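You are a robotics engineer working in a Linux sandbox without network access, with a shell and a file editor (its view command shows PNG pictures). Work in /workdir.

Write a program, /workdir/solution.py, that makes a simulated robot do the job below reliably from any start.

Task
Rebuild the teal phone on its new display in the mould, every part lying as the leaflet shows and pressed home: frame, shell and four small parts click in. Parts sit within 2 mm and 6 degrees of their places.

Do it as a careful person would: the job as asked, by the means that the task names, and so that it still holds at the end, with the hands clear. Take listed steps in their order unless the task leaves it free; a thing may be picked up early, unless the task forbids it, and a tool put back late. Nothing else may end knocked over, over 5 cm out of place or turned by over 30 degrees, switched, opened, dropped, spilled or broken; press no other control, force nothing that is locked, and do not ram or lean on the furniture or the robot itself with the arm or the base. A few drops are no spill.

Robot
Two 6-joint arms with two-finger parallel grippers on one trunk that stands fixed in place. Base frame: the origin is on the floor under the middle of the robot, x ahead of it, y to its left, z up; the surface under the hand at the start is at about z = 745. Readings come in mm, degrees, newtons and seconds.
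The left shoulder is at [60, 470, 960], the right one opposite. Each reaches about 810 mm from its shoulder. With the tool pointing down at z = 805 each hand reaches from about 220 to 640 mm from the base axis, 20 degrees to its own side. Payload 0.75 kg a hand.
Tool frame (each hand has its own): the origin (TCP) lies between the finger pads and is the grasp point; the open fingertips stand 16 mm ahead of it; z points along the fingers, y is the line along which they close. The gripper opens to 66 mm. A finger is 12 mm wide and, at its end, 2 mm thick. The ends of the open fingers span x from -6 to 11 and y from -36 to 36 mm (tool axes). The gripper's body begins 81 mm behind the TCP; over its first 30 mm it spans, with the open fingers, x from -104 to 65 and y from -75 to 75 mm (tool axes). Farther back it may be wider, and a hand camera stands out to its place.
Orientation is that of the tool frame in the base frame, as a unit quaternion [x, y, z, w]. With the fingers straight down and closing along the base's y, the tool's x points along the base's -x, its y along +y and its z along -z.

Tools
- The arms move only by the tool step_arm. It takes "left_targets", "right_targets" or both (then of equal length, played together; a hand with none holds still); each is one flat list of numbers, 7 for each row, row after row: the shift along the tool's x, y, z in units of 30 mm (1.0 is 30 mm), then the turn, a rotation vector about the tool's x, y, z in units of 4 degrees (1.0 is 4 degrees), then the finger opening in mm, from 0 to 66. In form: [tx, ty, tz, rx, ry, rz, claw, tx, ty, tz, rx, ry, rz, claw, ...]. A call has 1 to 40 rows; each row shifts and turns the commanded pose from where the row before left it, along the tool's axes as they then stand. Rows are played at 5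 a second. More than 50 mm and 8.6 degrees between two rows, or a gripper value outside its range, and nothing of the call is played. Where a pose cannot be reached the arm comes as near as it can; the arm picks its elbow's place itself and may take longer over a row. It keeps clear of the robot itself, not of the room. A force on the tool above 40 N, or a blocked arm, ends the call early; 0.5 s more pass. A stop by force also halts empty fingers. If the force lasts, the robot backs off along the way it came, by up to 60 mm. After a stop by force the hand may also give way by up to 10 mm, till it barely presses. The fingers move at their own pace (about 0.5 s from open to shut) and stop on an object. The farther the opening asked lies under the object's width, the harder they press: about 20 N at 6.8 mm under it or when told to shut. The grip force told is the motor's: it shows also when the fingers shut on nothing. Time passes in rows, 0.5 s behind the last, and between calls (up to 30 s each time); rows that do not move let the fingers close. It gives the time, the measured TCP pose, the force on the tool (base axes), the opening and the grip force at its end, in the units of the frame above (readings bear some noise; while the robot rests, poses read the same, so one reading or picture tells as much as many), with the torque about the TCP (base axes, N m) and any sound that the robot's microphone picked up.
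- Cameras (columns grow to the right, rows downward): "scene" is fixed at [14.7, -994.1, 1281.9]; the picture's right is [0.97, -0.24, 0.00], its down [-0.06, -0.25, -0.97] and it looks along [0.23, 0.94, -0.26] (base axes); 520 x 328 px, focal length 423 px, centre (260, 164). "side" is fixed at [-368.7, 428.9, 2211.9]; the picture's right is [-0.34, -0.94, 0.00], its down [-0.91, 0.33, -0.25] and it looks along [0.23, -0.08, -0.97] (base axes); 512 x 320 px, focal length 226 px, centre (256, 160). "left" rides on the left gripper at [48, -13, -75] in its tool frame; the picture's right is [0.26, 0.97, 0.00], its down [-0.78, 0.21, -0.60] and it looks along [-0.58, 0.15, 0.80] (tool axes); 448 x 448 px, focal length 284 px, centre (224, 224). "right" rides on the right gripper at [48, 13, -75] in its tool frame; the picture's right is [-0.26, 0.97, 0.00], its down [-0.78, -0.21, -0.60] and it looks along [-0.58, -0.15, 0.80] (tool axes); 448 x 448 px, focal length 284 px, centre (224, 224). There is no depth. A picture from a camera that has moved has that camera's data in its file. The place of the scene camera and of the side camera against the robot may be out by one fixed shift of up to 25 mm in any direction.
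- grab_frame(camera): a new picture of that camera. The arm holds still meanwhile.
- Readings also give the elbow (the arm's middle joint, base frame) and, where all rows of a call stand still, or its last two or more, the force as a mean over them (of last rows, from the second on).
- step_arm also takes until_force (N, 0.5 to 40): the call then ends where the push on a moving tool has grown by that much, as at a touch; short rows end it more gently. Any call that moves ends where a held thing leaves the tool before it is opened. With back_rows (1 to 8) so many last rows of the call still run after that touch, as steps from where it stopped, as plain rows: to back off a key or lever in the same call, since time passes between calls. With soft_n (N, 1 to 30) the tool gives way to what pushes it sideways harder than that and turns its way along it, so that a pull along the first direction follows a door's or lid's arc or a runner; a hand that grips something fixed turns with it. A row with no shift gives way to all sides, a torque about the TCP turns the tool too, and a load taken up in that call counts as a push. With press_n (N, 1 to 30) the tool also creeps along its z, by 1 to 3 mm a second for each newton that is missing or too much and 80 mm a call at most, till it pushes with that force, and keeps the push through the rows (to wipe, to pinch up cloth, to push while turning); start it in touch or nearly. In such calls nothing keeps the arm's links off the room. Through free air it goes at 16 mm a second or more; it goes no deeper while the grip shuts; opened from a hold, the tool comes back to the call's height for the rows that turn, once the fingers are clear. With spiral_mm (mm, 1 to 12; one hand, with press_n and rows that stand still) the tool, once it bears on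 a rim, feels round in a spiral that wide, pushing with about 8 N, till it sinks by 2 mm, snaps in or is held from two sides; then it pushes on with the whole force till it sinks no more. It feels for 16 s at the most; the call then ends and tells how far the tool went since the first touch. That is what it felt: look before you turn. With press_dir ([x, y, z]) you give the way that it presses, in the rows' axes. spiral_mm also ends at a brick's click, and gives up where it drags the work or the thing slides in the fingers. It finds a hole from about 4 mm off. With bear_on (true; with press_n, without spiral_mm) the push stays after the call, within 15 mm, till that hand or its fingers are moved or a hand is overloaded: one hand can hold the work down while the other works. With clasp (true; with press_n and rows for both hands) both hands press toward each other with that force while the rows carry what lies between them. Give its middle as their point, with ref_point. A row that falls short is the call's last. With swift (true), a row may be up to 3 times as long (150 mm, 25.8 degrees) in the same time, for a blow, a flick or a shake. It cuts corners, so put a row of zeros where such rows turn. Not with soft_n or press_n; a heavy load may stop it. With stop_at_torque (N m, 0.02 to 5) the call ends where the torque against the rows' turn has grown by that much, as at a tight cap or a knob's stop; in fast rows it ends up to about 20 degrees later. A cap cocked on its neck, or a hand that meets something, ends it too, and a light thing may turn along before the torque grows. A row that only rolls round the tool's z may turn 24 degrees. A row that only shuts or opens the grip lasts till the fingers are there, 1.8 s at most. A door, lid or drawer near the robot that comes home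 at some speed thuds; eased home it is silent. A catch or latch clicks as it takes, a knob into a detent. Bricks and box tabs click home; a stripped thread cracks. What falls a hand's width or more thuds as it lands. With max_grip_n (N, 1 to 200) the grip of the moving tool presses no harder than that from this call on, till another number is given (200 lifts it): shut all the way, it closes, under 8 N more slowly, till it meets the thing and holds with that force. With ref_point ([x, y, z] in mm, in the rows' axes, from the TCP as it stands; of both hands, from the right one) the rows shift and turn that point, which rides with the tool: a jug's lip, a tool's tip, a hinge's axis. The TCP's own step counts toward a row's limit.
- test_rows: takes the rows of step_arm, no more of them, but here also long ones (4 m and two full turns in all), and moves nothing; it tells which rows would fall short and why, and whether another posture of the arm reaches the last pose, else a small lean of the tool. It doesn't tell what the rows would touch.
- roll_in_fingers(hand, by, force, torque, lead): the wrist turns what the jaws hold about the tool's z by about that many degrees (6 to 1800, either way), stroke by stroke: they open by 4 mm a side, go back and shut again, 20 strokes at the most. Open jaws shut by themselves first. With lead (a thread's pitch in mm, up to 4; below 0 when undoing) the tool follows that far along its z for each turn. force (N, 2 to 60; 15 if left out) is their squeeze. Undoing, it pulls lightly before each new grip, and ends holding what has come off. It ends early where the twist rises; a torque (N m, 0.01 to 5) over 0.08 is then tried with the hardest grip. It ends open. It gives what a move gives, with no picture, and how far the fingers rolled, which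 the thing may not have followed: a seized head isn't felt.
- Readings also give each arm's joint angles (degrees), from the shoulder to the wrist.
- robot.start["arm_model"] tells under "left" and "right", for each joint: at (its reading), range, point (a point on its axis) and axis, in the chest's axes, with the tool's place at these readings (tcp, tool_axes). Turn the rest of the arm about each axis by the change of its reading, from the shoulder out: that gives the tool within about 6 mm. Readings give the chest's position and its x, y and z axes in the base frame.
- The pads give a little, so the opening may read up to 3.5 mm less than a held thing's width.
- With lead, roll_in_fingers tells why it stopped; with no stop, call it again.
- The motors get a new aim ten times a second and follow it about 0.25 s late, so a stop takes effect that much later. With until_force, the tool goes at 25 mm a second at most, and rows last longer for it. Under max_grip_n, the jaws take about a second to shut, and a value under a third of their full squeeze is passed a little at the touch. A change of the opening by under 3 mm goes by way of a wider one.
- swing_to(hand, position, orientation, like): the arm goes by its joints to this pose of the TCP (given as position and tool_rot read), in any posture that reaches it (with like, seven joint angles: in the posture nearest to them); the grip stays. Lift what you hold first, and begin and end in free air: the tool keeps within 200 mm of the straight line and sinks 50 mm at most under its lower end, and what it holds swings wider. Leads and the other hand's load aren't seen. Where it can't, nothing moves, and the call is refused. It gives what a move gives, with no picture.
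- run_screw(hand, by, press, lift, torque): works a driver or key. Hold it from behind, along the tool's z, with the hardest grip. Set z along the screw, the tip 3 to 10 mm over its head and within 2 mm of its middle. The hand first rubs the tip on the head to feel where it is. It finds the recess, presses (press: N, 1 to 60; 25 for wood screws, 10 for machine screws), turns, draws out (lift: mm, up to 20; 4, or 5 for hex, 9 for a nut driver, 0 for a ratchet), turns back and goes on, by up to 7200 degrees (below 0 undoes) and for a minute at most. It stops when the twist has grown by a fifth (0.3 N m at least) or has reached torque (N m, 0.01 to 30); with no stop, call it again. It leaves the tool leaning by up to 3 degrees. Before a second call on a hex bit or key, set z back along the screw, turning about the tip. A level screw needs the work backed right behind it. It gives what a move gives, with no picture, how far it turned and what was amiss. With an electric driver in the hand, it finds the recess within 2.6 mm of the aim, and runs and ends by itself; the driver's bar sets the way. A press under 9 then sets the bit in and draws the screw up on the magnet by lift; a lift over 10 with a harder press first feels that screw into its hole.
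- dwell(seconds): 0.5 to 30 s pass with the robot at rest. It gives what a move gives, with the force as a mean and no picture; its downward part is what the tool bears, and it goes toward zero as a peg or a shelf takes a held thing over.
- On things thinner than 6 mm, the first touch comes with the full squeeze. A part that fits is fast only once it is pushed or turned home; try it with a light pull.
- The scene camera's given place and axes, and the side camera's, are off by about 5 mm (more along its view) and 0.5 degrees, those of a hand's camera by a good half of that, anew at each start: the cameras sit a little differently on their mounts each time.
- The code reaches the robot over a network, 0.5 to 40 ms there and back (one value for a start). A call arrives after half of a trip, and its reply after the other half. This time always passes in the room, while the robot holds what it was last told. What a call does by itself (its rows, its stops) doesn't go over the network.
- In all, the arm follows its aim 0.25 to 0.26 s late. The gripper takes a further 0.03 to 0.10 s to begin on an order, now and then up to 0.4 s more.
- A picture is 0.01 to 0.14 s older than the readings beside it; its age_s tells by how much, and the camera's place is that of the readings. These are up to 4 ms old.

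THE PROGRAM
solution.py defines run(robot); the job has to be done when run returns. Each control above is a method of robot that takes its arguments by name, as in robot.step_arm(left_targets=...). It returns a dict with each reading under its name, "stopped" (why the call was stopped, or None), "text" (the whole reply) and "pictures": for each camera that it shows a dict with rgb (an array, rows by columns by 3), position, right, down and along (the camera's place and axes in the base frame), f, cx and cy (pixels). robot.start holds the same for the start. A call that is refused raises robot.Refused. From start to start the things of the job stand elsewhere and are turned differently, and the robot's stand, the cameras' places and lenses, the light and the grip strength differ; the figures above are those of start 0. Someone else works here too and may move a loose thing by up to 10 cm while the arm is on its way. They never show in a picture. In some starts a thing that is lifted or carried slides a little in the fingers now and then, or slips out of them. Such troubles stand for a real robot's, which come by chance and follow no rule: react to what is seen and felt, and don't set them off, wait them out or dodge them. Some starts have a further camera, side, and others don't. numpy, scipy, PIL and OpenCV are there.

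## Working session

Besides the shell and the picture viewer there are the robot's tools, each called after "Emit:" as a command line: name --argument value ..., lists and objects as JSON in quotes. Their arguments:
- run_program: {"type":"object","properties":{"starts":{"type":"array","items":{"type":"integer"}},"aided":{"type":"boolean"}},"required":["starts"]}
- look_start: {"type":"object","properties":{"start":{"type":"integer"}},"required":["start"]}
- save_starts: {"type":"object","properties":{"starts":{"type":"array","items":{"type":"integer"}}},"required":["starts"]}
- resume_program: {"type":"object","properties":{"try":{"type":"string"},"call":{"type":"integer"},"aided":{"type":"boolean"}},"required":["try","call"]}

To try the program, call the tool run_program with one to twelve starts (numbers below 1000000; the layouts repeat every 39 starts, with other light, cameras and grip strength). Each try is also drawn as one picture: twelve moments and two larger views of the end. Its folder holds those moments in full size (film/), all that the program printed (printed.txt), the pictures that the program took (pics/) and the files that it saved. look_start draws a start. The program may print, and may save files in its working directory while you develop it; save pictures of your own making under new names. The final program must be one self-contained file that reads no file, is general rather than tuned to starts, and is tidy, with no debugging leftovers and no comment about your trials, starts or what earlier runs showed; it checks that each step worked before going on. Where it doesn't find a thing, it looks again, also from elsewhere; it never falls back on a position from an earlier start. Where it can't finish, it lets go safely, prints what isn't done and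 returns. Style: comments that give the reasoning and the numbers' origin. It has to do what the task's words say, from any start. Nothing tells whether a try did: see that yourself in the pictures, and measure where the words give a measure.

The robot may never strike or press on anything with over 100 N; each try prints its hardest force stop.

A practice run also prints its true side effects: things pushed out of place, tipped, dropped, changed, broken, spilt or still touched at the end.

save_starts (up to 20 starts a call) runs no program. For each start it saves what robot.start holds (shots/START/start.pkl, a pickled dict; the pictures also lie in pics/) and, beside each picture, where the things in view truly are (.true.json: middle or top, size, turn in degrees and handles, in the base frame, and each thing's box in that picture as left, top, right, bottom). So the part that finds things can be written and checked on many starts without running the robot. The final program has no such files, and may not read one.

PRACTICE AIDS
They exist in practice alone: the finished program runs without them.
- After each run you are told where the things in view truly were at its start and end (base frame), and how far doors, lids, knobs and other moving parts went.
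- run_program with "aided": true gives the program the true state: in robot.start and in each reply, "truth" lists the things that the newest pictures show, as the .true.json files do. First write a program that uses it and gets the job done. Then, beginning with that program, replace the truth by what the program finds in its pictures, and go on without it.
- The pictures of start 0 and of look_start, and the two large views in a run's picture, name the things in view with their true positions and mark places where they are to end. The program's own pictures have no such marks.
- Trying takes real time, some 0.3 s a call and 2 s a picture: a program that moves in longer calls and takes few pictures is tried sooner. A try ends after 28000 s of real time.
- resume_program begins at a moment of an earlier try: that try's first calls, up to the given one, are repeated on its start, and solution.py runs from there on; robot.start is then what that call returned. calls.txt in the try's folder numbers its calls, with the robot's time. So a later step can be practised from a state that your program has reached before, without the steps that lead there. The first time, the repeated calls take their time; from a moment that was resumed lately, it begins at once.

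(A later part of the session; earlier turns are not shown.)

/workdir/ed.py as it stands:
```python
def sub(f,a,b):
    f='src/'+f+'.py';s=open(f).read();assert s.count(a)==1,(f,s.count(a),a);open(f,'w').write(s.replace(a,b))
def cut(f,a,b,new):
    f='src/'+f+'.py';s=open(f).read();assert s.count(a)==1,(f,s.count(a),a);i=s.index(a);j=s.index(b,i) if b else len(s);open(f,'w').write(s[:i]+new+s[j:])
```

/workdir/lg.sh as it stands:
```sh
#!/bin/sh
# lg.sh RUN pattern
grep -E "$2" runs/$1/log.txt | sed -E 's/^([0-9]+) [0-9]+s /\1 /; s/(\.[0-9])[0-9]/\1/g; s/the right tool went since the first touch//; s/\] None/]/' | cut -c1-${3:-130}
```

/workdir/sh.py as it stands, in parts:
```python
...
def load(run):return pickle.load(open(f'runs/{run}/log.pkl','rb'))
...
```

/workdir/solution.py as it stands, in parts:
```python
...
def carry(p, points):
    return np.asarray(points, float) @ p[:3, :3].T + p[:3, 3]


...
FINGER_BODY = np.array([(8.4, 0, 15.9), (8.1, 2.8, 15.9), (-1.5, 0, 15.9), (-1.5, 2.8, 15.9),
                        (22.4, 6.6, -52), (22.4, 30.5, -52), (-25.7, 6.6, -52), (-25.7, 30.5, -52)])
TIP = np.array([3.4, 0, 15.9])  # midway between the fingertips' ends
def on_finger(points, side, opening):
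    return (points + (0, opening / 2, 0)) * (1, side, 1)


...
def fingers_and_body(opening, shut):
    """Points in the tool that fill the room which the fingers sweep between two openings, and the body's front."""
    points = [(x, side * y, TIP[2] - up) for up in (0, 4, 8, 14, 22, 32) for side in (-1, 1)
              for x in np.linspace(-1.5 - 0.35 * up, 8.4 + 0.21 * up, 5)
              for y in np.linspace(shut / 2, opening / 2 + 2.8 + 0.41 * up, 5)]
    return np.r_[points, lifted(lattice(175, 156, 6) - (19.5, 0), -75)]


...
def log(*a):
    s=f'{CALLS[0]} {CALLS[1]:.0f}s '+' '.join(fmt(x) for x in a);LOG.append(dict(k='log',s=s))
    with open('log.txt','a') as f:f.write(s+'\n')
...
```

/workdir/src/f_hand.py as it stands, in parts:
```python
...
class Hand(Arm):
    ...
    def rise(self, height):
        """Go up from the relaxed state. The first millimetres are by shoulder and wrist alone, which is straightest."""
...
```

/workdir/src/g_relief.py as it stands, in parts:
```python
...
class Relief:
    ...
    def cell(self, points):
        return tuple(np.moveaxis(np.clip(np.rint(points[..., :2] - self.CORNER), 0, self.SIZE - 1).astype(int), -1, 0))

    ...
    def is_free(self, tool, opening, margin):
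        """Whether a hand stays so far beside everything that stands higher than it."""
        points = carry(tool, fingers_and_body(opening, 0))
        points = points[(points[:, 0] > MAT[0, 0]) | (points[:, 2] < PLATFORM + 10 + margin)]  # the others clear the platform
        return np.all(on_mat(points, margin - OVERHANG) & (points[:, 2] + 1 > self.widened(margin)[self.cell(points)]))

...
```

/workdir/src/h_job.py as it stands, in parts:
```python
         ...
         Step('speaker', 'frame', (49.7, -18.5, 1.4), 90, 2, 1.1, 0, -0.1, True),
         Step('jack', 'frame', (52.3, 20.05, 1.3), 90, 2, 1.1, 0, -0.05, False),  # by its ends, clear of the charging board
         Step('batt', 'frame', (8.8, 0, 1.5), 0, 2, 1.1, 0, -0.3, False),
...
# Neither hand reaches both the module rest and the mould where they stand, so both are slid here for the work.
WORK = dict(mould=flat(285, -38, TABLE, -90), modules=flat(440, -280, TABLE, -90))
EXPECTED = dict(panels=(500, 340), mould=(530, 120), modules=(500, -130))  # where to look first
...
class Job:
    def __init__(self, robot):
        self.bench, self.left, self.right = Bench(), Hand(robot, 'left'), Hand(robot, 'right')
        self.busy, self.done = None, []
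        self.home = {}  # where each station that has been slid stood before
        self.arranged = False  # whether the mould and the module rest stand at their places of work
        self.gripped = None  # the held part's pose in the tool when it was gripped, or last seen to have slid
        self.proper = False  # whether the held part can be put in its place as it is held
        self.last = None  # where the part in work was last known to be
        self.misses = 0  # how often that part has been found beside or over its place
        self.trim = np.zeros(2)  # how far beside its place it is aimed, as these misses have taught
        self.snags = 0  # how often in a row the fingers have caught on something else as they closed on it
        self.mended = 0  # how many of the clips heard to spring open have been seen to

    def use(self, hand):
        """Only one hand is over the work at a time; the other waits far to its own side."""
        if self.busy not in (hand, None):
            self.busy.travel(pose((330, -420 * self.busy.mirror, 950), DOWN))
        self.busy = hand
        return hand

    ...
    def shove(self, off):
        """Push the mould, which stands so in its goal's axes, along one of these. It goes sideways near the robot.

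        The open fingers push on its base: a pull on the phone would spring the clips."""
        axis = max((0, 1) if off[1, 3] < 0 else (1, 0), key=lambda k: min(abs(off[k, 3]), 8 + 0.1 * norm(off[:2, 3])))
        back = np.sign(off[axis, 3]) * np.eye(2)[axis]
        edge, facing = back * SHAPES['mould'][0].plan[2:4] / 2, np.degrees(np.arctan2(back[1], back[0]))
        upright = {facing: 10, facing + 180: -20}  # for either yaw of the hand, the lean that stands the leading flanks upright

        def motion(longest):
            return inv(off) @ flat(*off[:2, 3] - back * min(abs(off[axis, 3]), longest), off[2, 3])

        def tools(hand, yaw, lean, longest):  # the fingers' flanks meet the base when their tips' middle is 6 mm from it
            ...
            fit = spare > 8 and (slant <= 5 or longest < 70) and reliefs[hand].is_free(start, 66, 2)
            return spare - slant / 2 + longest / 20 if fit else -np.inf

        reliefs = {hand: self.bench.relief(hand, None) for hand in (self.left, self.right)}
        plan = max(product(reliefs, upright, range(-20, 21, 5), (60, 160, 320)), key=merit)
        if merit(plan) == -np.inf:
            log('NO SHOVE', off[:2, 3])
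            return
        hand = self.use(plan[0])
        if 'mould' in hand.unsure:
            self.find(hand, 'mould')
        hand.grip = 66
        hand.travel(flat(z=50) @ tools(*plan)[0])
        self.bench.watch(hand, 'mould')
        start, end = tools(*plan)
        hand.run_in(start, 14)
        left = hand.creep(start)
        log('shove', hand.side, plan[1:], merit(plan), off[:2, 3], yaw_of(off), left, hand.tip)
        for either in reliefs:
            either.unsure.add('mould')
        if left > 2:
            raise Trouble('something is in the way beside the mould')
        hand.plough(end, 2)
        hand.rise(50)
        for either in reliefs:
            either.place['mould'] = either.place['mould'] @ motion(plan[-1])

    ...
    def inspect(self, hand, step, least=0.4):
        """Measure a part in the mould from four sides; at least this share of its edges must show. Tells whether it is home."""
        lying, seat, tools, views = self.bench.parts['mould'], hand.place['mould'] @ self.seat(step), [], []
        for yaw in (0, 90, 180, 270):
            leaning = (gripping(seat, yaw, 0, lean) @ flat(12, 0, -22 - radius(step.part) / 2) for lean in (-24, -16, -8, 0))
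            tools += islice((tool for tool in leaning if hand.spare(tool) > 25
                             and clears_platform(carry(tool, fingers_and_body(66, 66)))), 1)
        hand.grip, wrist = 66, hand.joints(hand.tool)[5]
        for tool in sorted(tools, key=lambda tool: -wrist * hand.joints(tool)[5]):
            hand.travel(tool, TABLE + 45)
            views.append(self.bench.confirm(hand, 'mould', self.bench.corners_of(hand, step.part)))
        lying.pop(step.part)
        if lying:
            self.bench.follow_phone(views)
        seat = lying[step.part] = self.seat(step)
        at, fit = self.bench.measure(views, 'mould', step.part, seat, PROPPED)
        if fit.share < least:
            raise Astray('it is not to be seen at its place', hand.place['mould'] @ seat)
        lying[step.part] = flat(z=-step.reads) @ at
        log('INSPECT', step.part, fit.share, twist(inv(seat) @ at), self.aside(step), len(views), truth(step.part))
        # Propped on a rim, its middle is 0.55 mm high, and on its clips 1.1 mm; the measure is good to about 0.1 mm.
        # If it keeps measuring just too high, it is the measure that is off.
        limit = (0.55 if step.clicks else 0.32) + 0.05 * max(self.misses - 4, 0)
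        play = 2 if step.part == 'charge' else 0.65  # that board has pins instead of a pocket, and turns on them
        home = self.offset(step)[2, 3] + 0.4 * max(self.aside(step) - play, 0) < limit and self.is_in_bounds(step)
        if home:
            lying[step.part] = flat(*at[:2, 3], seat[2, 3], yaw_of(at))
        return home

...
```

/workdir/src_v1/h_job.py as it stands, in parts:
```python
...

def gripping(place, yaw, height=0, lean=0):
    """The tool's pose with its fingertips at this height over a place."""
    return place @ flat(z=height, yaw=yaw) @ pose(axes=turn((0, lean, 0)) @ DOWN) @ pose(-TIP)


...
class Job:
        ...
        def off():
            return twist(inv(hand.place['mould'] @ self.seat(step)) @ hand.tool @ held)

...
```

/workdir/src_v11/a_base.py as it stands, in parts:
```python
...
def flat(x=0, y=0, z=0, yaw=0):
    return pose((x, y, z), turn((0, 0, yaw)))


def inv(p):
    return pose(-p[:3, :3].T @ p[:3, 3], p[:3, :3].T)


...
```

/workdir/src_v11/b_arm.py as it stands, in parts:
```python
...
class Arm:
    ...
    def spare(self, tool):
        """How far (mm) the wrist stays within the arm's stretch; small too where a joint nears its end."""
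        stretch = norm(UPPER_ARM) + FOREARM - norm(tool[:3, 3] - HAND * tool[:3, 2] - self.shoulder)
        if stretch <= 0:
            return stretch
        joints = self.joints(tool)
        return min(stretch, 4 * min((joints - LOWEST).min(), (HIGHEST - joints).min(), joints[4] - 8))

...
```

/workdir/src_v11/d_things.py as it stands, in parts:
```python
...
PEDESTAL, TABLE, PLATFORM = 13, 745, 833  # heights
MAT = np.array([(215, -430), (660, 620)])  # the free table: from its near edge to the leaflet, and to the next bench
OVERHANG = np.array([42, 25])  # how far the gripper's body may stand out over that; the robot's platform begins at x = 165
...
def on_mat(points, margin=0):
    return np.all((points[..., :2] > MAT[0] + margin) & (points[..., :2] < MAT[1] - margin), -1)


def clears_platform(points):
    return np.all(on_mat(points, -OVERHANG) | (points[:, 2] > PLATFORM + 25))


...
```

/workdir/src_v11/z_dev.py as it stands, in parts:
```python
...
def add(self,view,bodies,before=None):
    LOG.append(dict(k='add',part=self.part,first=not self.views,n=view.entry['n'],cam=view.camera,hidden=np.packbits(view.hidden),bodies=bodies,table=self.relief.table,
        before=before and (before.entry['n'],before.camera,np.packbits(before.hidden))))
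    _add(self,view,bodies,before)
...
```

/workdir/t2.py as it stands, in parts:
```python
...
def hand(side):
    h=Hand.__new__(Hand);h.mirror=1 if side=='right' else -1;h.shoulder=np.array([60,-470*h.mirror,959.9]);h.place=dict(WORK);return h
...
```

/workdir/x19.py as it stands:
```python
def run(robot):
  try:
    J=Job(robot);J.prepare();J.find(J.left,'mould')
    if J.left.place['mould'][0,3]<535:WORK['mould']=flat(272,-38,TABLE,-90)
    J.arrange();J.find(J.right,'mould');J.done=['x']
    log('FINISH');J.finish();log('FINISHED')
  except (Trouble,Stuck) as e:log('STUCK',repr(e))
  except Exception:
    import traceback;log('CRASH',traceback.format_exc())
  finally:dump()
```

```bash
cd /workdir; for s in 4 8 10; do echo == $s; ./lg.sh 043_start$s "FINISH|shove|TROUBLE|NO SHOVE|STUCK" 180 | tail -14; done; for d in runs/043_*; do echo $d; grep -h "shove" $d/log.txt 2>/dev/null| cut -c1-170; done; cat t_off2.py
```

```text
== 4
614 FINISH
623 shove right (np.float64(0.0), 10, 320) 46.0 [151.3 -253.6] 3.1 0.0 [253.8 -142.7 749.9]
655 TROUBLE bring it found no way there; nothing moved
660 TROUBLE bring it found no way there; nothing moved
665 TROUBLE bring it found no way there; nothing moved
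670 TROUBLE bring it found no way there; nothing moved
672 FINISHED 1 4
== 8
643 FINISH
652 shove right (np.float64(0.0), 10, 320) 46.0 [197.5 -226.3] 1.6 0.0 [280.5 -143.3 750.9]
693 shove left (np.float64(-90.0), -5, 60) 25.5 [-0.2 -225.0] -0.4 -0.2 [216.1 164.1 751.1]
719 TROUBLE bring it found no way there; nothing moved
728 TROUBLE bring it found no way there; nothing moved
737 TROUBLE bring it found no way there; nothing moved
745 TROUBLE bring it found no way there; nothing moved
747 FINISHED 1 4
== 10
626 FINISH
636 shove right (np.float64(0.0), 10, 320) 46.0 [158.1 -248.3] 0.7 -1.1 [252.1 -149.1 746.8]
668 TROUBLE bring it found no way there; nothing moved
673 TROUBLE bring it found no way there; nothing moved
678 TROUBLE bring it found no way there; nothing moved
688 shove left (np.float64(-90.0), -10, 60) 23.0 [-0.7 -247.7] -0.5 -0.0 [207.8 120.1 750.3]
711 shove left (np.float64(90.0), -20, 320) 46.0 [-4.9 -185.0] -0.6 11.6 [276.3 121.8 761.5]
711 TROUBLE bring something is in the way beside the mould
713 FINISHED 1 4
runs/043_start1
693 689s shove right (np.float64(180.0), -20, 320) 46.00 [241.8 -282.9] 3.95 0.16 [290.3 -139.2 748.6]
739 732s shove left (np.float64(-90.0), -15, 60) 20.50 [-0.04 -287.1] -0.35 -0.07 [192.6 204.5 749.1]
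761 756s shove left (np.float64(-90.0), -10, 60) 23.00 [1.82 -261.3] -1.11 0.33 [218.5 202.8 748.5]
787 784s shove left (np.float64(-90.0), -10, 60) 23.00 [3.58 -238.9] -1.97 0.35 [240.6 200.8 747.5]
814 812s shove left (np.float64(-90.0), 10, 320) 46.00 [-1.09 -164.9] -1.38 -0.12 [315.2 205.0 746.4]
runs/043_start10
636 626s shove right (np.float64(0.0), 10, 320) 46.00 [158.1 -248.3] 0.77 -1.17 [252.1 -149.1 746.8]
688 674s shove left (np.float64(-90.0), -10, 60) 23.00 [-0.71 -247.7] -0.55 -0.07 [207.8 120.1 750.3]
711 696s shove left (np.float64(90.0), -20, 320) 46.00 [-4.99 -185.0] -0.65 11.64 [276.3 121.8 761.5]
runs/043_start13
709 715s shove right (np.float64(0.0), 10, 320) 46.00 [151.9 -239.1] 0.68 -0.06 [262.8 -145.1 751.7]
746 750s shove left (np.float64(-90.0), -5, 60) 25.50 [0.07 -237.9] -0.62 -0.41 [218.2 114.8 749.8]
772 775s shove left (np.float64(90.0), -20, 320) 46.00 [-6.80 -171.7] -1.87 0.16 [284.9 124.0 749.6]
runs/043_start26
749 708s shove right (np.float64(0.0), 10, 320) 46.00 [209.4 -312.9] 3.34 -0.14 [281.2 -145.3 749.0]
791 748s shove left (np.float64(-90.0), -10, 60) 23.00 [0.09 -317.0] -0.35 0.02 [206.1 171.3 748.7]
818 773s shove left (np.float64(90.0), -20, 320) 46.00 [-2.76 -245.1] -1.10 -0.08 [278.5 174.7 747.9]
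runs/043_start4
623 621s shove right (np.float64(0.0), 10, 320) 46.00 [151.3 -253.6] 3.14 0.01 [253.8 -142.7 749.9]
runs/043_start5
426 431s shove right (np.float64(0.0), 10, 320) 46.00 [138.6 -211.5] 4.53 0.17 [309.2 -134.7 751.3]
461 465s shove left (np.float64(-90.0), -10, 60) 23.00 [-1.43 -212.1] -0.52 -1.44 [225.8 105.2 747.9]
487 491s shove left (np.float64(90.0), -20, 320) 46.00 [-1.23 -152.2] -2.98 -0.22 [286.9 106.8 748.6]
runs/043_start8
652 633s shove right (np.float64(0.0), 10, 320) 46.00 [197.5 -226.3] 1.61 0.04 [280.5 -143.3 750.9]
693 672s shove left (np.float64(-90.0), -5, 60) 25.50 [-0.22 -225.0] -0.42 -0.29 [216.1 164.1 751.1]
runs/043_start9
653 646s shove right (np.float64(0.0), 10, 320) 46.00 [149.9 -222.8] 2.59 -0.78 [289.9 -144.6 749.3]
689 680s shove left (np.float64(-90.0), -10, 60) 23.00 [0.30 -223.6] -0.66 0.12 [221.5 110.2 749.3]
714 704s shove left (np.float64(90.0), -20, 320) 46.00 [-4.70 -150.1] -1.56 -0.12 [295.5 116.0 748.8]
import pickle,glob,os
from solution import *
import solution as S
S.log=lambda *a:print(*[fmt(x) for x in a])
st=pickle.load(open(sorted(glob.glob('shots/*/start.pkl'))[0],'rb'))
class R:start=st
class Done(Exception):pass
J=Job(R())
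def trav(self,goal,*a,**k):
    print('  ',self.side,np.round(carry(goal,TIP)),np.round(goal[:3,0],2),np.round(goal[:3,2],2),np.round(self.joints(goal)));raise Done
Hand.travel=trav;Job.use=lambda s,h:h
for p,g in(((285,-38,-87),(510,105,-90)),((268,-50,-87),(510,155,-90)),((300,105,-90),(510,105,-90)),((310,100,-90),(545,105,-90)),((262,155,-92),(510,155,-90)),((350,20,-70),(285,-38,-90)),((285,20,-90),(285,-38,-90)),((500,80,-90),(510,105,-90))):
    for h in(J.left,J.right):h.place=dict(mould=flat(p[0],p[1],745,p[2]),**({'modules':WORK['modules'].copy()} if h is J.right else {'panels':flat(500,340,745,-90)}))
    print(p,g)
    try:J.shove(inv(flat(g[0],g[1],745,g[2]))@J.left.place['mould'])
    except Done:pass
```

```bash
cd /workdir; grep -l NEAR runs/043_*/log.txt; cat an10.py; grep -n "mould" src/d_things.py src/c_model.py | head; grep -n "PLATFORM\|OVERHANG\|^MAT" src/*.py; python3 an10.py 043_start10 700 712 | cut -c1-170; sed -n 651,657p runs/043_start4/calls.txt | cut -c1-250; sed -n 1,73p src/z_dev.py | grep -n "Refused\|def dump\|REC\|append" 
```

```text
runs/043_start1/log.txt
runs/043_start26/log.txt
runs/043_start4/log.txt
import pickle,sys,glob
from solution import *
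np.set_printoptions(precision=2,suppress=True,linewidth=170)
st=pickle.load(open(sorted(glob.glob('shots/*/start.pkl'))[0],'rb'))
class R:start=st
H={s:Hand(R(),s) for s in('left','right')}
L=pickle.load(open(f'runs/{sys.argv[1]}/log.pkl','rb'))
for e in L:
    if e['k']=='arm' and int(sys.argv[2])<=e['n']<=int(sys.argv[3]):
        h=H[e['h']];q=h.joints(e['pose']);lag=h.joints(e['cmd'])-h.weightless(q)
        print(e['n'],np.round(carry(e['tool'],TIP),1),np.round(q),lag,e['F'],e['M'],e['op'])
src/d_things.py:51:    mould=[Slab(0, 0, 176, 106, 6, 0, 13.6, METAL, (60, 85, 55)), Slab(0, 0, 116.2, 44.1, 0, 13.6, 22, RED, (35, 18, 15))],
src/d_things.py:59:    mould={})
src/d_things.py:61:PEDESTAL, TABLE, PLATFORM = 13, 745, 833  # heights
src/d_things.py:62:MAT = np.array([(215, -430), (660, 620)])  # the free table: from its near edge to the leaflet, and to the next bench
src/d_things.py:63:OVERHANG = np.array([42, 25])  # how far the gripper's body may stand out over that; the robot's platform begins at x = 165
src/d_things.py:96:    return np.all(on_mat(points, -OVERHANG) | (points[:, 2] > PLATFORM + 25))
src/g_relief.py:40:        points = points[(points[:, 0] > MAT[0, 0]) | (points[:, 2] < PLATFORM + 10 + margin)]  # the others clear the platform
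src/g_relief.py:41:        return np.all(on_mat(points, margin - OVERHANG) & (points[:, 2] + 1 > self.widened(margin)[self.cell(points)]))
700 [280.7 122.3 757.5] [-54.  33. 101. -16.  54. 138.] [ 0.01 -0.79 -0.04 -0.1  -0.09  0.05] [ 1.2  0.3 -4.4] [-0.17 -0.11  0.06] 65.8
701 [281.  121.4 760.6] [-54.  32. 100. -16.  54. 138.] [ 0.03 -0.78 -0.02 -0.08  0.07  0.01] [ 1.3 -2.7 -4.2] [-0.14 -0.12  0.09] 65.8
702 [283.4 120.5 803.4] [-53.  28.  99. -15.  60. 136.] [-0.05 -0.93 -0.28  0.02  0.02 -0.02] [-0.1  0.  -3.6] [-0.14 -0.06  0.05] 65.8
703 [287.9 162.2 959.5] [-53.   7.  97.  -5.  77.   3.] [-0.09 -0.95 -0.42  0.25  0.24 -0.48] [ 2.1 -1.8 -2.7] [-0.11  0.04 -0.02] 65.8
705 [313.  147.2 885.3] [-52.  16.  99.  -5.  66.   3.] [ 0.15  0.4   0.56  0.19 -0.55 -0.02] [-0.3  0.   3.3] [0.13 0.17 0.02] 65.8
707 [270.4 127.3 796.6] [-68.  21. 116.  25.  41. -87.] [ 0.06  0.57 -0.15 -0.34  0.22  0.59] [ 0.3 -0.6  1.9] [0.17 0.07 0.1 ] 65.8
709 [276.6 122.2 769.1] [-67.  26. 114.  27.  38. -88.] [ 0.32  0.72 -0.51 -0.09 -0.36  0.19] [-3.1  4.6  3.2] [0.15 0.06 0.11] 65.8
710 [276.5 122.1 763.2] [-67.  26. 114.  28.  36. -89.] [-0.05  0.75  0.28 -0.16 -0.11  0.2 ] [ 0.7 -1.   2.6] [0.16 0.05 0.11] 65.8
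711 [276.3 121.8 761.5] [-67.  27. 115.  28.  36. -90.] [-0.19  1.09  0.27 -0.33 -0.04  0.28] [ 0.8 -0.7  7.5] [ 0.04  0.56 -0.01] 65.8
712 [275.7 131.1 801.6] [-67.  21. 114.  24.  43. -84.] [-0.15 -0.73 -0.53 -0.11  0.41 -0.02] [-0.7  1.1 -4. ] [-0.14 -0.05 -0.04] 65.8
651 646.8 s grab_frame
652 651.4 s step_arm
653 651.4 s grab_frame
654 652.3 s swing_to
655 653.1 s swing_to
656 654.0 s swing_to
657 655.8 s step_arm
8:    s=f'{CALLS[0]} {CALLS[1]:.0f}s '+' '.join(fmt(x) for x in a);LOG.append(dict(k='log',s=s))
17:    LOG.append(dict(k='arm',n=CALLS[0],t=reply['t'],h=self.side,pose=self.pose,tool=self.tool,cmd=self.command,F=self.force,M=np.array(reply[self.side+'_torque']),q=reply[self.side+'_joint angles'],op=self.opening,grip=self.grip,ff=reply[self.side+'_finger_force']))
23:    LOG.append(v.entry);return v
30:        LOG.append(dict(k='truth',n=CALLS[0]+1,things=T))
48:def dump():
55:    e=((hand.tool@hand.held)-place)[:3,3];DROP.setdefault('e',[]).append(e)
66:    LOG.append(dict(k='add',part=self.part,first=not self.views,n=view.entry['n'],cam=view.camera,hidden=np.packbits(view.hidden),bodies=bodies,table=self.relief.table,
72:    t=time.process_time();G=_guesses(self,centres,reach);LOG.append(dict(k='guesses',centres=centres,reach=reach,G=G,n=CALLS[0],t=time.process_time()-t));return G
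```

```bash
cd /workdir; cat > an11.py <<'E'
import pickle,sys,glob
from solution import *
np.set_printoptions(precision=1,suppress=True,linewidth=170)
P=np.r_[fingers_and_body(66,66),*[on_finger(FINGER_BODY,s,66) for s in(-1,1)]]
def cl(t):
    p=carry(t,P);return np.maximum(p[:,0]-165,p[:,2]-833).min()
for d in sorted(glob.glob('runs/04[013]_*')):
    try:L=pickle.load(open(d+'/log.pkl','rb'))
    except Exception:continue
    fin=False;last=None;T=None;print(d)
    for e in L:
        if e['k']=='truth':
            for t in e['things']:
                if 'mould' in str(t.get('name','')):T=t
        if e['k']=='arm':last=e
        if e['k']=='log':
            s=e['s']
            if 'FINISH' in s:fin=True
            if fin and(' shove ' in s or 'TROUBLE' in s):
                print('  ',s.replace('np.float64','')[:42].ljust(42),'tip',carry(last['tool'],TIP),'cmdtip',carry(last['cmd'],TIP),'cl tool %.0f cmd %.0f'%(cl(last['tool']),cl(last['cmd'])),T and [T.get(k) for k in('middle','turn')])
E
python3 an11.py; sed -n 88,98p src/d_things.py; grep -n "is_free\|clears_platform" src/*.py | cut -c1-170
```

```text
runs/040_start1
   97 114s shove right ((0.0), 0) 25.00 [236. tip [ 324.4 -131.1  749.5] cmdtip [ 317.9 -137.9  751.2] cl tool 79 cmd 74 [None, None]
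   130 149s shove right ((0.0), 0) 25.00 [179 tip [320.2 -75.8 749.1] cmdtip [314.8 -83.2 751. ] cl tool 80 cmd 75 [None, None]
   157 174s shove left ((0.0), 5) 27.50 [124. tip [302.  -25.4 750.8] cmdtip [312.9 -34.4 756.6] cl tool 60 cmd 59 [None, None]
   190 201s shove left ((90.0), -5) 22.50 [-3 tip [251.6 208.1 748.9] cmdtip [259.7 198.2 752.5] cl tool 16 cmd 14 [None, None]
   216 226s shove left ((-90.0), 10) 30.00 [- tip [307.6 208.7 749.5] cmdtip [314.7 198.3 753.1] cl tool 18 cmd 16 [None, None]
runs/040_start26
   97 111s shove right ((0.0), 10) 30.00 [211 tip [ 295.7 -148.4  749.2] cmdtip [ 297.1 -148.9  749.9] cl tool 51 cmd 49 [None, None]
   144 152s shove left ((90.0), 15) 12.50 [-1 tip [219.8 170.8 749. ] cmdtip [220.9 159.2 751.6] cl tool 20 cmd 21 [None, None]
   171 176s shove left ((90.0), -20) 30.00 [- tip [281.2 173.  748.1] cmdtip [279.  166.4 749.9] cl tool 27 cmd 21 [None, None]
runs/040_start29
   93 104s shove right ((0.0), 10) 30.00 [199 tip [ 273.7 -151.1  749.7] cmdtip [ 272.3 -146.6  752.1] cl tool 32 cmd 32 [None, None]
   135 142s shove left ((90.0), 20) 10.00 [-1 tip [212.3 163.  751. ] cmdtip [213.6 158.  749.3] cl tool 23 cmd 21 [None, None]
   162 166s shove left ((90.0), -20) 30.00 [- tip [293.2 164.  751. ] cmdtip [289.5 157.7 750.6] cl tool 38 cmd 35 [None, None]
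runs/040_start35
   96 108s shove right ((0.0), 10) 30.00 [160 tip [ 264.6 -164.8  749.9] cmdtip [ 259.6 -156.2  754.4] cl tool 24 cmd 7 [None, None]
runs/041_start1
   95 112s shove right ((0.0), 10, 160) 38.00 tip [ 314.4 -135.9  748.8] cmdtip [ 306.1 -140.2  749.9] cl tool 72 cmd 66 [None, None]
   137 149s shove left ((0.0), 10, 320) 46.00 tip [314.   18.9 750.6] cmdtip [325.   11.  754.3] cl tool 66 cmd 65 [None, None]
   168 175s shove left ((90.0), -15, 320) 43. tip [264.8 209.7 749.5] cmdtip [267.6 198.4 752.6] cl tool 13 cmd 6 [None, None]
runs/041_start26
   96 112s shove right ((0.0), 10, 320) 46.00 tip [ 302.6 -145.9  749.6] cmdtip [ 303.8 -147.8  750.2] cl tool 58 cmd 55 [None, None]
   142 153s shove left ((90.0), -15, 320) 43. tip [265.8 171.5 749.2] cmdtip [263.4 164.4 750.8] cl tool 16 cmd 11 [None, None]
runs/041_start29
   94 104s shove right ((0.0), 10, 320) 46.00 tip [ 288.7 -143.2  749.4] cmdtip [ 287.1 -139.1  751.9] cl tool 48 cmd 46 [None, None]
   138 144s shove left ((90.0), -5, 55) 25.25 tip [252.3 161.  750.8] cmdtip [252.4 155.6 750.8] cl tool 16 cmd 16 [None, None]
   168 171s shove left ((-90.0), 10, 320) 46. tip [306.1 160.8 750.1] cmdtip [306.3 154.7 751.1] cl tool 18 cmd 18 [None, None]
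runs/041_start35
   92 106s shove right ((0.0), 10, 320) 46.00 tip [ 275.1 -160.4  750.6] cmdtip [ 270.2 -150.4  754.9] cl tool 34 cmd 17 [None, None]
   132 142s shove left ((90.0), 5, 55) 20.25  tip [234.8 121.2 752. ] cmdtip [226.5 111.8 754.3] cl tool 15 cmd 16 [None, None]
   160 165s shove left ((90.0), -20, 320) 46. tip [291.9 123.8 751.9] cmdtip [282.9 120.4 751.4] cl tool 37 cmd 30 [None, None]
runs/043_start1
   693 689s shove right ((180.0), -20, 320) 4 tip [ 290.3 -139.2  748.6] cmdtip [ 282.1 -139.9  749.9] cl tool 45 cmd 39 [None, None]
   739 732s shove left ((-90.0), -15, 60) 20. tip [192.6 204.5 749.1] cmdtip [202.  199.  749.3] cl tool 14 cmd 14 [None, None]
   761 756s shove left ((-90.0), -10, 60) 23. tip [218.5 202.8 748.5] cmdtip [229.  195.8 749.3] cl tool 14 cmd 13 [None, None]
   787 784s shove left ((-90.0), -10, 60) 23. tip [240.6 200.8 747.5] cmdtip [252.  195.1 749.4] cl tool 17 cmd 16 [None, None]
   814 812s shove left ((-90.0), 10, 320) 46. tip [315.2 205.  746.4] cmdtip [324.8 193.  751.2] cl tool 26 cmd 25 [None, None]
runs/043_start10
   636 626s shove right ((0.0), 10, 320) 46.0 tip [ 252.1 -149.1  746.8] cmdtip [ 259.1 -143.6  750.2] cl tool 12 cmd 13 [None, None]
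   668 658s TROUBLE bring it found no way the tip [212.5 116.8 763.5] cmdtip [199.3 111.2 769. ] cl tool 24 cmd 14 [None, None]
   673 662s TROUBLE bring it found no way the tip [212.6 117.1 763.1] cmdtip [199.4 111.6 769. ] cl tool 24 cmd 15 [None, None]
   678 666s TROUBLE bring it found no way the tip [212.9 117.3 763.7] cmdtip [199.5 111.5 769.1] cl tool 24 cmd 15 [None, None]
   688 674s shove left ((-90.0), -10, 60) 23. tip [207.8 120.1 750.3] cmdtip [195.3 111.5 757.1] cl tool 15 cmd 17 [None, None]
   711 696s shove left ((90.0), -20, 320) 46. tip [276.3 121.8 761.5] cmdtip [264.  124.8 759.9] cl tool 22 cmd 13 [None, None]
   711 696s TROUBLE bring something is in the tip [276.3 121.8 761.5] cmdtip [264.  124.8 759.9] cl tool 22 cmd 13 [None, None]
runs/043_start13
   709 715s shove right ((0.0), 10, 320) 46.0 tip [ 262.8 -145.1  751.7] cmdtip [ 267.2 -142.7  753.9] cl tool 22 cmd 20 [None, None]
   746 750s shove left ((-90.0), -5, 60) 25.5 tip [218.2 114.8 749.8] cmdtip [205.  112.3 752.7] cl tool 12 cmd 15 [None, None]
   772 775s shove left ((90.0), -20, 320) 46. tip [284.9 124.  749.6] cmdtip [277.3 127.9 749.2] cl tool 31 cmd 22 [None, None]
runs/043_start26
   749 708s shove right ((0.0), 10, 320) 46.0 tip [ 281.2 -145.3  749. ] cmdtip [ 283.4 -145.8  749.6] cl tool 38 cmd 36 [None, None]
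   791 748s shove left ((-90.0), -10, 60) 23. tip [206.1 171.3 748.7] cmdtip [206.1 160.3 751.4] cl tool 13 cmd 13 [None, None]
   818 773s shove left ((90.0), -20, 320) 46. tip [278.5 174.7 747.9] cmdtip [276.8 167.6 750.3] cl tool 24 cmd 19 [None, None]
runs/043_start4
   623 621s shove right ((0.0), 10, 320) 46.0 tip [ 253.8 -142.7  749.9] cmdtip [ 258.  -143.7  749.5] cl tool 13 cmd 13 [None, None]
   655 653s TROUBLE bring it found no way the tip [191.6 112.1 762.7] cmdtip [190.8 103.9 765. ] cl tool 15 cmd 14 [None, None]
   660 658s TROUBLE bring it found no way the tip [192.  112.2 762.4] cmdtip [190.6 103.8 765.1] cl tool 16 cmd 14 [None, None]
   665 662s TROUBLE bring it found no way the tip [192.1 111.5 761.9] cmdtip [190.6 103.2 765. ] cl tool 16 cmd 15 [None, None]
   670 666s TROUBLE bring it found no way the tip [192.9 111.5 762.1] cmdtip [190.4 103.6 764.8] cl tool 16 cmd 14 [None, None]
runs/043_start5
   426 431s shove right ((0.0), 10, 320) 46.0 tip [ 309.2 -134.7  751.3] cmdtip [ 305.7 -135.1  750.9] cl tool 67 cmd 61 [None, None]
   461 465s shove left ((-90.0), -10, 60) 23. tip [225.8 105.2 747.9] cmdtip [230.5 109.2 748.8] cl tool 16 cmd 14 [None, None]
   487 491s shove left ((90.0), -20, 320) 46. tip [286.9 106.8 748.6] cmdtip [293.9 106.7 752.2] cl tool 29 cmd 31 [None, None]
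runs/043_start8
   652 633s shove right ((0.0), 10, 320) 46.0 tip [ 280.5 -143.3  750.9] cmdtip [ 284.2 -137.1  750.9] cl tool 39 cmd 39 [None, None]
   693 672s shove left ((-90.0), -5, 60) 25.5 tip [216.1 164.1 751.1] cmdtip [212.7 155.  755.2] cl tool 13 cmd 14 [None, None]
   719 697s TROUBLE bring it found no way the tip [272.9 163.3 751.6] cmdtip [268.1 157.6 752.6] cl tool 18 cmd 14 [None, None]
   728 704s TROUBLE bring it found no way the tip [272.4 163.  751.4] cmdtip [268.1 157.7 752.5] cl tool 18 cmd 14 [None, None]
   737 712s TROUBLE bring it found no way the tip [272.8 162.4 751.3] cmdtip [268.1 158.  752.3] cl tool 18 cmd 14 [None, None]
   745 718s TROUBLE bring it found no way the tip [272.9 162.8 753.1] cmdtip [268.1 157.2 753.9] cl tool 18 cmd 14 [None, None]
runs/043_start9
   653 646s shove right ((0.0), 10, 320) 46.0 tip [ 289.9 -144.6  749.3] cmdtip [ 289.4 -145.1  750.9] cl tool 48 cmd 50 [None, None]
   689 680s shove left ((-90.0), -10, 60) 23. tip [221.5 110.2 749.3] cmdtip [219.6 109.8 750.1] cl tool 16 cmd 17 [None, None]
   714 704s shove left ((90.0), -20, 320) 46. tip [295.5 116.  748.8] cmdtip [294.7 117.7 750.1] cl tool 40 cmd 39 [None, None]
    return np.r_[SHAPES[part][0].plan[2:4], max(slab.z1 for slab in SHAPES[part])] / 2


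def on_mat(points, margin=0):
    return np.all((points[..., :2] > MAT[0] + margin) & (points[..., :2] < MAT[1] - margin), -1)


def clears_platform(points):
    return np.all(on_mat(points, -OVERHANG) | (points[:, 2] > PLATFORM + 25))


src/d_things.py:95:def clears_platform(points):
src/g_relief.py:37:    def is_free(self, tool, opening, margin):
src/h_job.py:182:            fit = spare > 8 and (slant <= 5 or longest < 70) and reliefs[hand].is_free(start, 66, 2)
src/h_job.py:285:            if all(relief.is_free(tool, grasp.opening, margin) and hand.spare(tool) > 15 + 2 * margin
src/h_job.py:534:                             and clears_platform(carry(tool, fingers_and_body(66, 66)))), 1)
```

```bash
cd /workdir; sed -n 276,292p src/h_job.py; cp -r src src_v12; cat > e15.py <<'E'
from ed import *
cut('d_things','def clears_platform(points):',"PLATFORM + 25))\n",'@@') if 0 else None
s=open('src/d_things.py').read()
a=s.index('def clears_platform');b=s.index('PLATFORM + 25))\n')+len('PLATFORM + 25))\n\n\n')
s=s[:a]+s[b:]
s=s.replace("PEDESTAL, TABLE, PLATFORM = 13, 745, 833  # heights\n","PEDESTAL, TABLE = 13, 745  # heights\nPLATFORM = (165, 833)  # x and z of the front edge of the platform that the robot stands on\n")
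s=s.replace("  # how far the gripper's body may stand out over that; the robot's platform begins at x = 165","  # how far the gripper's body may stand out over that")
open('src/d_things.py','w').write(s)
sub('f_hand','def gripping(place','''def platform_gap(tool):
    """How far an open hand stays in front of the robot's platform, or over it."""
    return (carry(tool, fingers_and_body(66, 66))[:, ::2] - PLATFORM).max(1).min()


def gripping(place''')
sub('g_relief','''        points = points[(points[:, 0] > MAT[0, 0]) | (points[:, 2] < PLATFORM + 10 + margin)]  # the others clear the platform
        return np.all(on_mat(points, margin - OVERHANG) & (points[:, 2] + 1 > self.widened(margin)[self.cell(points)]))
''','''        inside = on_mat(points, margin - OVERHANG) | (points[:, 0] < MAT[0, 0])
        return np.all(inside & (points[:, 2] + 1 > self.widened(margin)[self.cell(points)]))
''')
sub('g_relief','beside everything that stands higher than it.','beside everything on the table that stands higher than it.')
sub('h_job','''if hand.spare(tool) > 25
                             and clears_platform(carry(tool, fingers_and_body(66, 66)))), 1)''','''if min(hand.spare(tool), platform_gap(tool)) > 25), 1)''')
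sub('h_job','''hand.spare(tool) > 15 + 2 * margin
''','''hand.spare(tool) > 15 + 2 * margin
                   and platform_gap(tool) > 25
''')
sub('h_job','flat(285, -38, TABLE, -90)','flat(292, -35, TABLE, -90)')
sub('h_job','''        self.mended = 0 ''','''        self.balked = set()  # the ways of pushing the mould that have met with trouble
        self.mended = 0 ''')
sub('h_job','''along one of these. It goes sideways near the robot.''','''along one of these. Near the robot it goes sideways.''')
sub('h_job','''        def motion(longest):
            return inv(off) @ flat(*off[:2, 3] - back * min(abs(off[axis, 3]), longest), off[2, 3])
''','''        def motion(longest):  # up to a slope of 1 in 4, the line of the drag passes between the fingers, so it doesn't turn
            most = min(abs(off[axis, 3]), longest) * np.where(back, 1, 0.25)
            return inv(off) @ flat(*off[:2, 3] - np.clip(off[:2, 3], -most, most), off[2, 3])
''')
sub('h_job','''            fit = spare > 8 and (slant <= 5 or longest < 70) and reliefs[hand].is_free(start, 66, 2)
            return spare - slant / 2 + longest / 20 if fit else -np.inf
''','''            if spare < 8 or slant > 5 and longest > 60 or plan[:3] in self.balked or not reliefs[hand].is_free(start, 66, 2):
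                return -np.inf
            # The hand may be 20 mm nearer to the platform than it is thought to be.
            return spare - slant / 2 + longest / 20 + 2 * min(platform_gap(start), platform_gap(end), 36)
''')
sub('h_job','''        hand = self.use(plan[0])
''','''        hand = self.use(plan[0])
        self.balked.add(plan[:3])
''')
sub('h_job','''        hand.rise(50)
        for either''','''        hand.rise(50)
        self.balked.clear()
        for either''')
sub('h_job',"left, hand.tip)\n        for either","left, hand.tip, platform_gap(hand.tool), platform_gap(hand.command))\n        for either")
sub('h_job',"False),  # by its ends, clear of the charging board","False),  # by its ends, off the charging board")
E
python3 e15.py; grep -n "PLATFORM" src/*.py | cut -c1-150; sed -i 's/if J.left.place\[.mould.\]\[0,3\]<535:WORK\[.mould.\]=flat(272,-38,TABLE,-90)/if J.left.place["mould"][0,3]<535 and int(robot.start["left_position"][0])%3==0:WORK["mould"]=flat(275,-35,TABLE,-90);log("NEAR")/' x19.py; ./mk.sh src/h_job.py src/z_dev.py x19.py
sed -i 's/np.round(self.joints(goal)));raise/np.round(self.joints(goal)),round(platform_gap(flat(z=-50)@goal)));raise/; s/^for p,g in((/for p,g in(((252,-50,-87),(510,105,-90)),((320,105,-90),(510,105,-90)),((340,105,-90),(510,105,-90)),((355,105,-90),(510,105,-90)),((292,-35,-90),(545,205,-90)),((355,155,-90),(590,155,-90)),(/' t_off2.py; time python3 t_off2.py
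```

```text
                    drawback += abs(grasp.opening - grasp.width - 6) / 3
                lift = min(lift + 0.3 * self.snags, headroom)
                over_table = grasp.over_table + lift if relief.is_on_table(place) else None
                choices.append((drawback + 2 * lift, grasp._replace(tool=flat(z=lift) @ grasp.tool, over_table=over_table)))
        return min(choices, key=lambda choice: choice[0])[1] if choices else None

    def choose_turn(self, hand, block, place, relief, margin):
        """A quarter turn for a block on the bare table, if there is room and reach for one with so many mm to spare."""
        for grasp, release in quarter_turns(block.slab, block.on_side) if relief.is_on_table(place) else ():
            if all(relief.is_free(tool, grasp.opening, margin) and hand.spare(tool) > 15 + 2 * margin
                   for tool in (place @ grasp.tool, place @ release)):
                return grasp, release
        return None

    def fetch(self, hand, step):
        """Bring a part from wherever it lies to just over its place, or else one stage nearer to that."""
        bench, part = self.bench, step.part
src/d_things.py:62:PLATFORM = (165, 833)  # x and z of the front edge of the platform that the robot stands on
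src/f_hand.py:26:    return (carry(tool, fingers_and_body(66, 66))[:, ::2] - PLATFORM).max(1).min()
(252, -50, -87) (510, 105, -90)
   right [ 257. -154.  801.] [ 0.05 -0.94 -0.34] [-0.02  0.34 -0.94] [ 51.  14. 127.  30.  27. -68.] 17
(320, 105, -90) (510, 105, -90)
   left [251. 105. 801.] [-0.98  0.    0.17] [-0.17  0.   -0.98] [-58.  28.  99. -10.  58. -52.] 41
(340, 105, -90) (510, 105, -90)
   left [271. 105. 801.] [-1.    0.   -0.09] [ 0.09  0.   -1.  ] [-62.  25. 104.   6.  49. -66.] 37
(355, 105, -90) (510, 105, -90)
   left [286. 105. 801.] [-0.97  0.   -0.26] [ 0.26  0.   -0.97] [-65.  25. 107.  20.  44. -78.] 38
(292, -35, -90) (545, 205, -90)
   right [ 292. -139.  801.] [-0.    0.98  0.17] [-0.    0.17 -0.98] [ 51.  20. 115.  10.  38. 134.] 52
(355, 155, -90) (590, 155, -90)
   left [286. 155. 801.] [-0.94  0.   -0.34] [ 0.34  0.   -0.94] [-64.  18. 120.  31.  37. -87.] 32
(285, -38, -87) (510, 105, -90)
   right [ 290. -142.  801.] [-0.05  0.99  0.09] [-0.    0.09 -1.  ] [ 53.  21. 112.   5.  44. 137.] 48
(268, -50, -87) (510, 155, -90)
   right [ 273. -154.  801.] [-0.05  0.96  0.26] [-0.01  0.26 -0.97] [ 50.  15. 123.  20.  32. 121.] 32
(300, 105, -90) (510, 105, -90)
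   left [231. 105. 801.] [-0.94  0.    0.34] [-0.34  0.   -0.94] [-56.  31.  97. -18.  65. -46.] 39
(310, 100, -90) (545, 105, -90)
   left [241. 100. 801.] [-0.97  0.    0.26] [-0.26  0.   -0.97] [-57.  30.  97. -14.  62. -49.] 40
(262, 155, -92) (510, 155, -90)
   left [193. 157. 801.] [ 0.94 -0.03 -0.34] [-0.34  0.01 -0.94] [-57.  21. 114. -19.  58. 137.] 18
(350, 20, -70) (285, -38, -90)
   left [415.  44. 801.] [-0.94 -0.34  0.09] [-0.08 -0.03 -1.  ] [-48.  52.  53.  -5.  76. -67.] 174
(285, 20, -90) (285, -38, -90)
   left [285. 124. 801.] [ 0.   -0.98  0.17] [ 0.   -0.17 -0.98] [ -54.   21.  113.   -9.   39. -137.] 45
(500, 80, -90) (510, 105, -90)
NO SHOVE [25.0 -10.0]
real	0m0.965s
user	0m1.030s
sys	0m0.132s
```

Emit:
run_program --starts '[4,8,10,1]' --aided true

```text
start 4: the program ran to its end; ended at 248 s after 238 calls; force stops 0; side effects: none; picture: runs/044_start4/film.png
truly, at the start (base frame, mm): small display middle [439.0, 293.0, 759.0], turned -81.0 degrees; earpiece middle [417.0, -122.0, 760.0], turned -82.0 degrees; selfie camera middle [423.0, -168.0, 760.0], turned -82.0 degrees; vibration motor middle [410.0, -77.0, 760.0], turned -82.0 degrees; main board middle [544.0, -64.0, 759.0], turned -82.0 degrees; charging board middle [551.0, -120.0, 760.0], turned -82.0 degrees; slim battery middle [562.0, -193.0, 760.0], turned -82.0 degrees; mid frame middle [528.0, 307.0, 760.0], turned -81.0 degrees; main camera middle [466.0, -69.0, 760.0], turned -82.0 degrees; shield lid middle [473.0, -121.0, 759.0], turned -82.0 degrees; loudspeaker middle [480.0, -174.0, 760.0], turned -82.0 degrees; teal phone shell middle [617.0, 321.0, 762.0], turned -81.0 degrees; camera glass middle [488.0, -225.0, 759.0], turned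 -82.0 degrees; panel rest middle [528.0, 307.0, 751.0], turned -81.0 degrees; module rest middle [498.0, -143.0, 751.0], turned -82.0 degrees; display mould middle [510.0, 105.0, 758.0], turned -90.0 degrees
truly, at the end (base frame, mm): small display middle [439.0, 293.0, 759.0], turned -81.0 degrees; main board middle [573.0, -95.0, 759.0], turned -96.0 degrees; charging board middle [567.0, -150.0, 760.0], turned -96.0 degrees; slim battery middle [560.0, -224.0, 760.0], turned -96.0 degrees; mid frame middle [528.0, 307.0, 760.0], turned -81.0 degrees; shield lid middle [491.0, -133.0, 759.0], turned -96.0 degrees; loudspeaker middle [485.0, -186.0, 760.0], turned -96.0 degrees; teal phone shell middle [617.0, 321.0, 762.0], turned -81.0 degrees; panel rest middle [528.0, 307.0, 751.0], turned -81.0 degrees; module rest middle [510.0, -161.0, 751.0], turned -96.0 degrees; display mould middle [512.0, 105.0, 758.0], turned -91.0 degrees; red phone middle [650.0, -675.0, 785.0], turned -90.0 degrees

start 8: the program ran to its end; ended at 246 s after 239 calls; force stops 0; side effects: none; picture: runs/044_start8/film.png
truly, at the start (base frame, mm): small display middle [428.0, 352.0, 759.0], turned -71.0 degrees; earpiece middle [472.0, -80.0, 760.0], turned -92.0 degrees; selfie camera middle [470.0, -126.0, 760.0], turned -92.0 degrees; vibration motor middle [473.0, -34.0, 760.0], turned -92.0 degrees; main board middle [607.0, -46.0, 759.0], turned -92.0 degrees; charging board middle [605.0, -102.0, 760.0], turned -92.0 degrees; headphone jack middle [468.0, -178.0, 760.0], turned -92.0 degrees; slim battery middle [602.0, -175.0, 760.0], turned -92.0 degrees; mid frame middle [513.0, 382.0, 760.0], turned -71.0 degrees; main camera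 middle [529.0, -36.0, 760.0], turned -92.0 degrees; shield lid middle [527.0, -88.0, 759.0], turned -92.0 degrees; loudspeaker middle [525.0, -142.0, 760.0], turned -92.0 degrees; teal phone shell middle [598.0, 412.0, 762.0], turned -71.0 degrees; camera glass middle [523.0, -194.0, 759.0], turned -92.0 degrees; panel rest middle [513.0, 382.0, 751.0], turned -71.0 degrees; module rest middle [548.0, -115.0, 751.0], turned -92.0 degrees
truly, at the end (base frame, mm): small display middle [428.0, 352.0, 759.0], turned -71.0 degrees; main board middle [611.0, -49.0, 759.0], turned -93.0 degrees; slim battery middle [605.0, -179.0, 760.0], turned -93.0 degrees; mid frame middle [513.0, 382.0, 760.0], turned -71.0 degrees; teal phone shell middle [598.0, 412.0, 762.0], turned -71.0 degrees; panel rest middle [513.0, 382.0, 751.0], turned -71.0 degrees; display mould middle [511.0, 153.0, 758.0], turned -91.0 degrees; red phone middle [650.0, -625.0, 785.0], turned -90.0 degrees; module rest middle [552.0, -119.0, 751.0], turned -93.0 degrees

start 10: the program ran to its end; ended at 233 s after 235 calls; force stops 0; side effects: none; picture: runs/044_start10/film.png
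truly, at the start (base frame, mm): small display middle [474.0, 332.0, 759.0], turned -101.0 degrees; earpiece middle [344.0, -70.0, 760.0], turned -91.0 degrees; selfie camera middle [343.0, -116.0, 760.0], turned -91.0 degrees; vibration motor middle [344.0, -24.0, 760.0], turned -91.0 degrees; main board middle [478.0, -33.0, 759.0], turned -91.0 degrees; charging board middle [477.0, -89.0, 760.0], turned -91.0 degrees; headphone jack middle [342.0, -168.0, 760.0], turned -91.0 degrees; slim battery middle [476.0, -163.0, 760.0], turned -91.0 degrees; mid frame middle [563.0, 315.0, 760.0], turned -101.0 degrees; main camera middle [400.0, -26.0, 760.0], turned -91.0 degrees; shield lid middle [399.0, -78.0, 759.0], turned -91.0 degrees; loudspeaker middle [398.0, -132.0, 760.0], turned -91.0 degrees; teal phone shell middle [651.0, 297.0, 762.0], turned -101.0 degrees; camera glass middle [397.0, -184.0, 759.0], turned -91.0 degrees; panel rest middle [563.0, 315.0, 751.0], turned -101.0 degrees; module rest middle [421.0, -104.0, 751.0], turned -91.0 degrees
truly, at the end (base frame, mm): small display middle [474.0, 332.0, 759.0], turned -101.0 degrees; main board middle [498.0, -53.0, 759.0], turned -98.0 degrees; slim battery middle [480.0, -181.0, 760.0], turned -98.0 degrees; mid frame middle [563.0, 315.0, 760.0], turned -101.0 degrees; shield lid middle [415.0, -87.0, 759.0], turned -98.0 degrees; teal phone shell middle [651.0, 297.0, 762.0], turned -101.0 degrees; panel rest middle [563.0, 315.0, 751.0], turned -101.0 degrees; module rest middle [433.0, -116.0, 751.0], turned -98.0 degrees; display mould middle [512.0, 110.0, 758.0], turned -91.0 degrees; red phone middle [650.0, -675.0, 785.0], turned -90.0 degrees

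start 1: the program ran to its end; ended at 267 s after 268 calls; force stops 1, the hardest at 40 N; side effects: none; picture: runs/044_start1/film.png
truly, at the start (base frame, mm): small display middle [445.0, 420.0, 759.0], turned -94.0 degrees; earpiece middle [452.0, -80.0, 760.0], turned -66.0 degrees; selfie camera middle [470.0, -122.0, 760.0], turned -66.0 degrees; vibration motor middle [433.0, -37.0, 760.0], turned -66.0 degrees; main board middle [558.0, 11.0, 759.0], turned -66.0 degrees; charging board middle [581.0, -40.0, 760.0], turned -66.0 degrees; headphone jack middle [491.0, -169.0, 760.0], turned -66.0 degrees; slim battery middle [611.0, -108.0, 760.0], turned -66.0 degrees; mid frame middle [535.0, 414.0, 760.0], turned -94.0 degrees; main camera middle [484.0, -15.0, 760.0], turned -66.0 degrees; shield lid middle [505.0, -62.0, 759.0], turned -66.0 degrees; loudspeaker middle [527.0, -112.0, 760.0], turned -66.0 degrees; teal phone shell middle [625.0, 407.0, 762.0], turned -94.0 degrees; camera glass middle [548.0, -159.0, 759.0], turned -66.0 degrees; module rest middle [536.0, -77.0, 751.0], turned -66.0 degrees; display mould middle [560.0, 205.0, 758.0], turned -90.0 degrees
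truly, at the end (base frame, mm): small display middle [445.0, 420.0, 759.0], turned -94.0 degrees; main board middle [559.0, -10.0, 759.0], turned -72.0 degrees; slim battery middle [600.0, -133.0, 760.0], turned -72.0 degrees; mid frame middle [535.0, 414.0, 760.0], turned -94.0 degrees; teal phone shell middle [625.0, 407.0, 762.0], turned -94.0 degrees; panel rest middle [535.0, 414.0, 751.0], turned -94.0 degrees; display mould middle [561.0, 194.0, 758.0], turned -92.0 degrees; module rest middle [528.0, -96.0, 751.0], turned -72.0 degrees; red phone middle [700.0, -575.0, 785.0], turned -90.0 degrees
Trouble: stopped (left hand): the force on the tool passed its limit at 40 N (the readings are from after the stop); the commanded pose is now the measured one.
```

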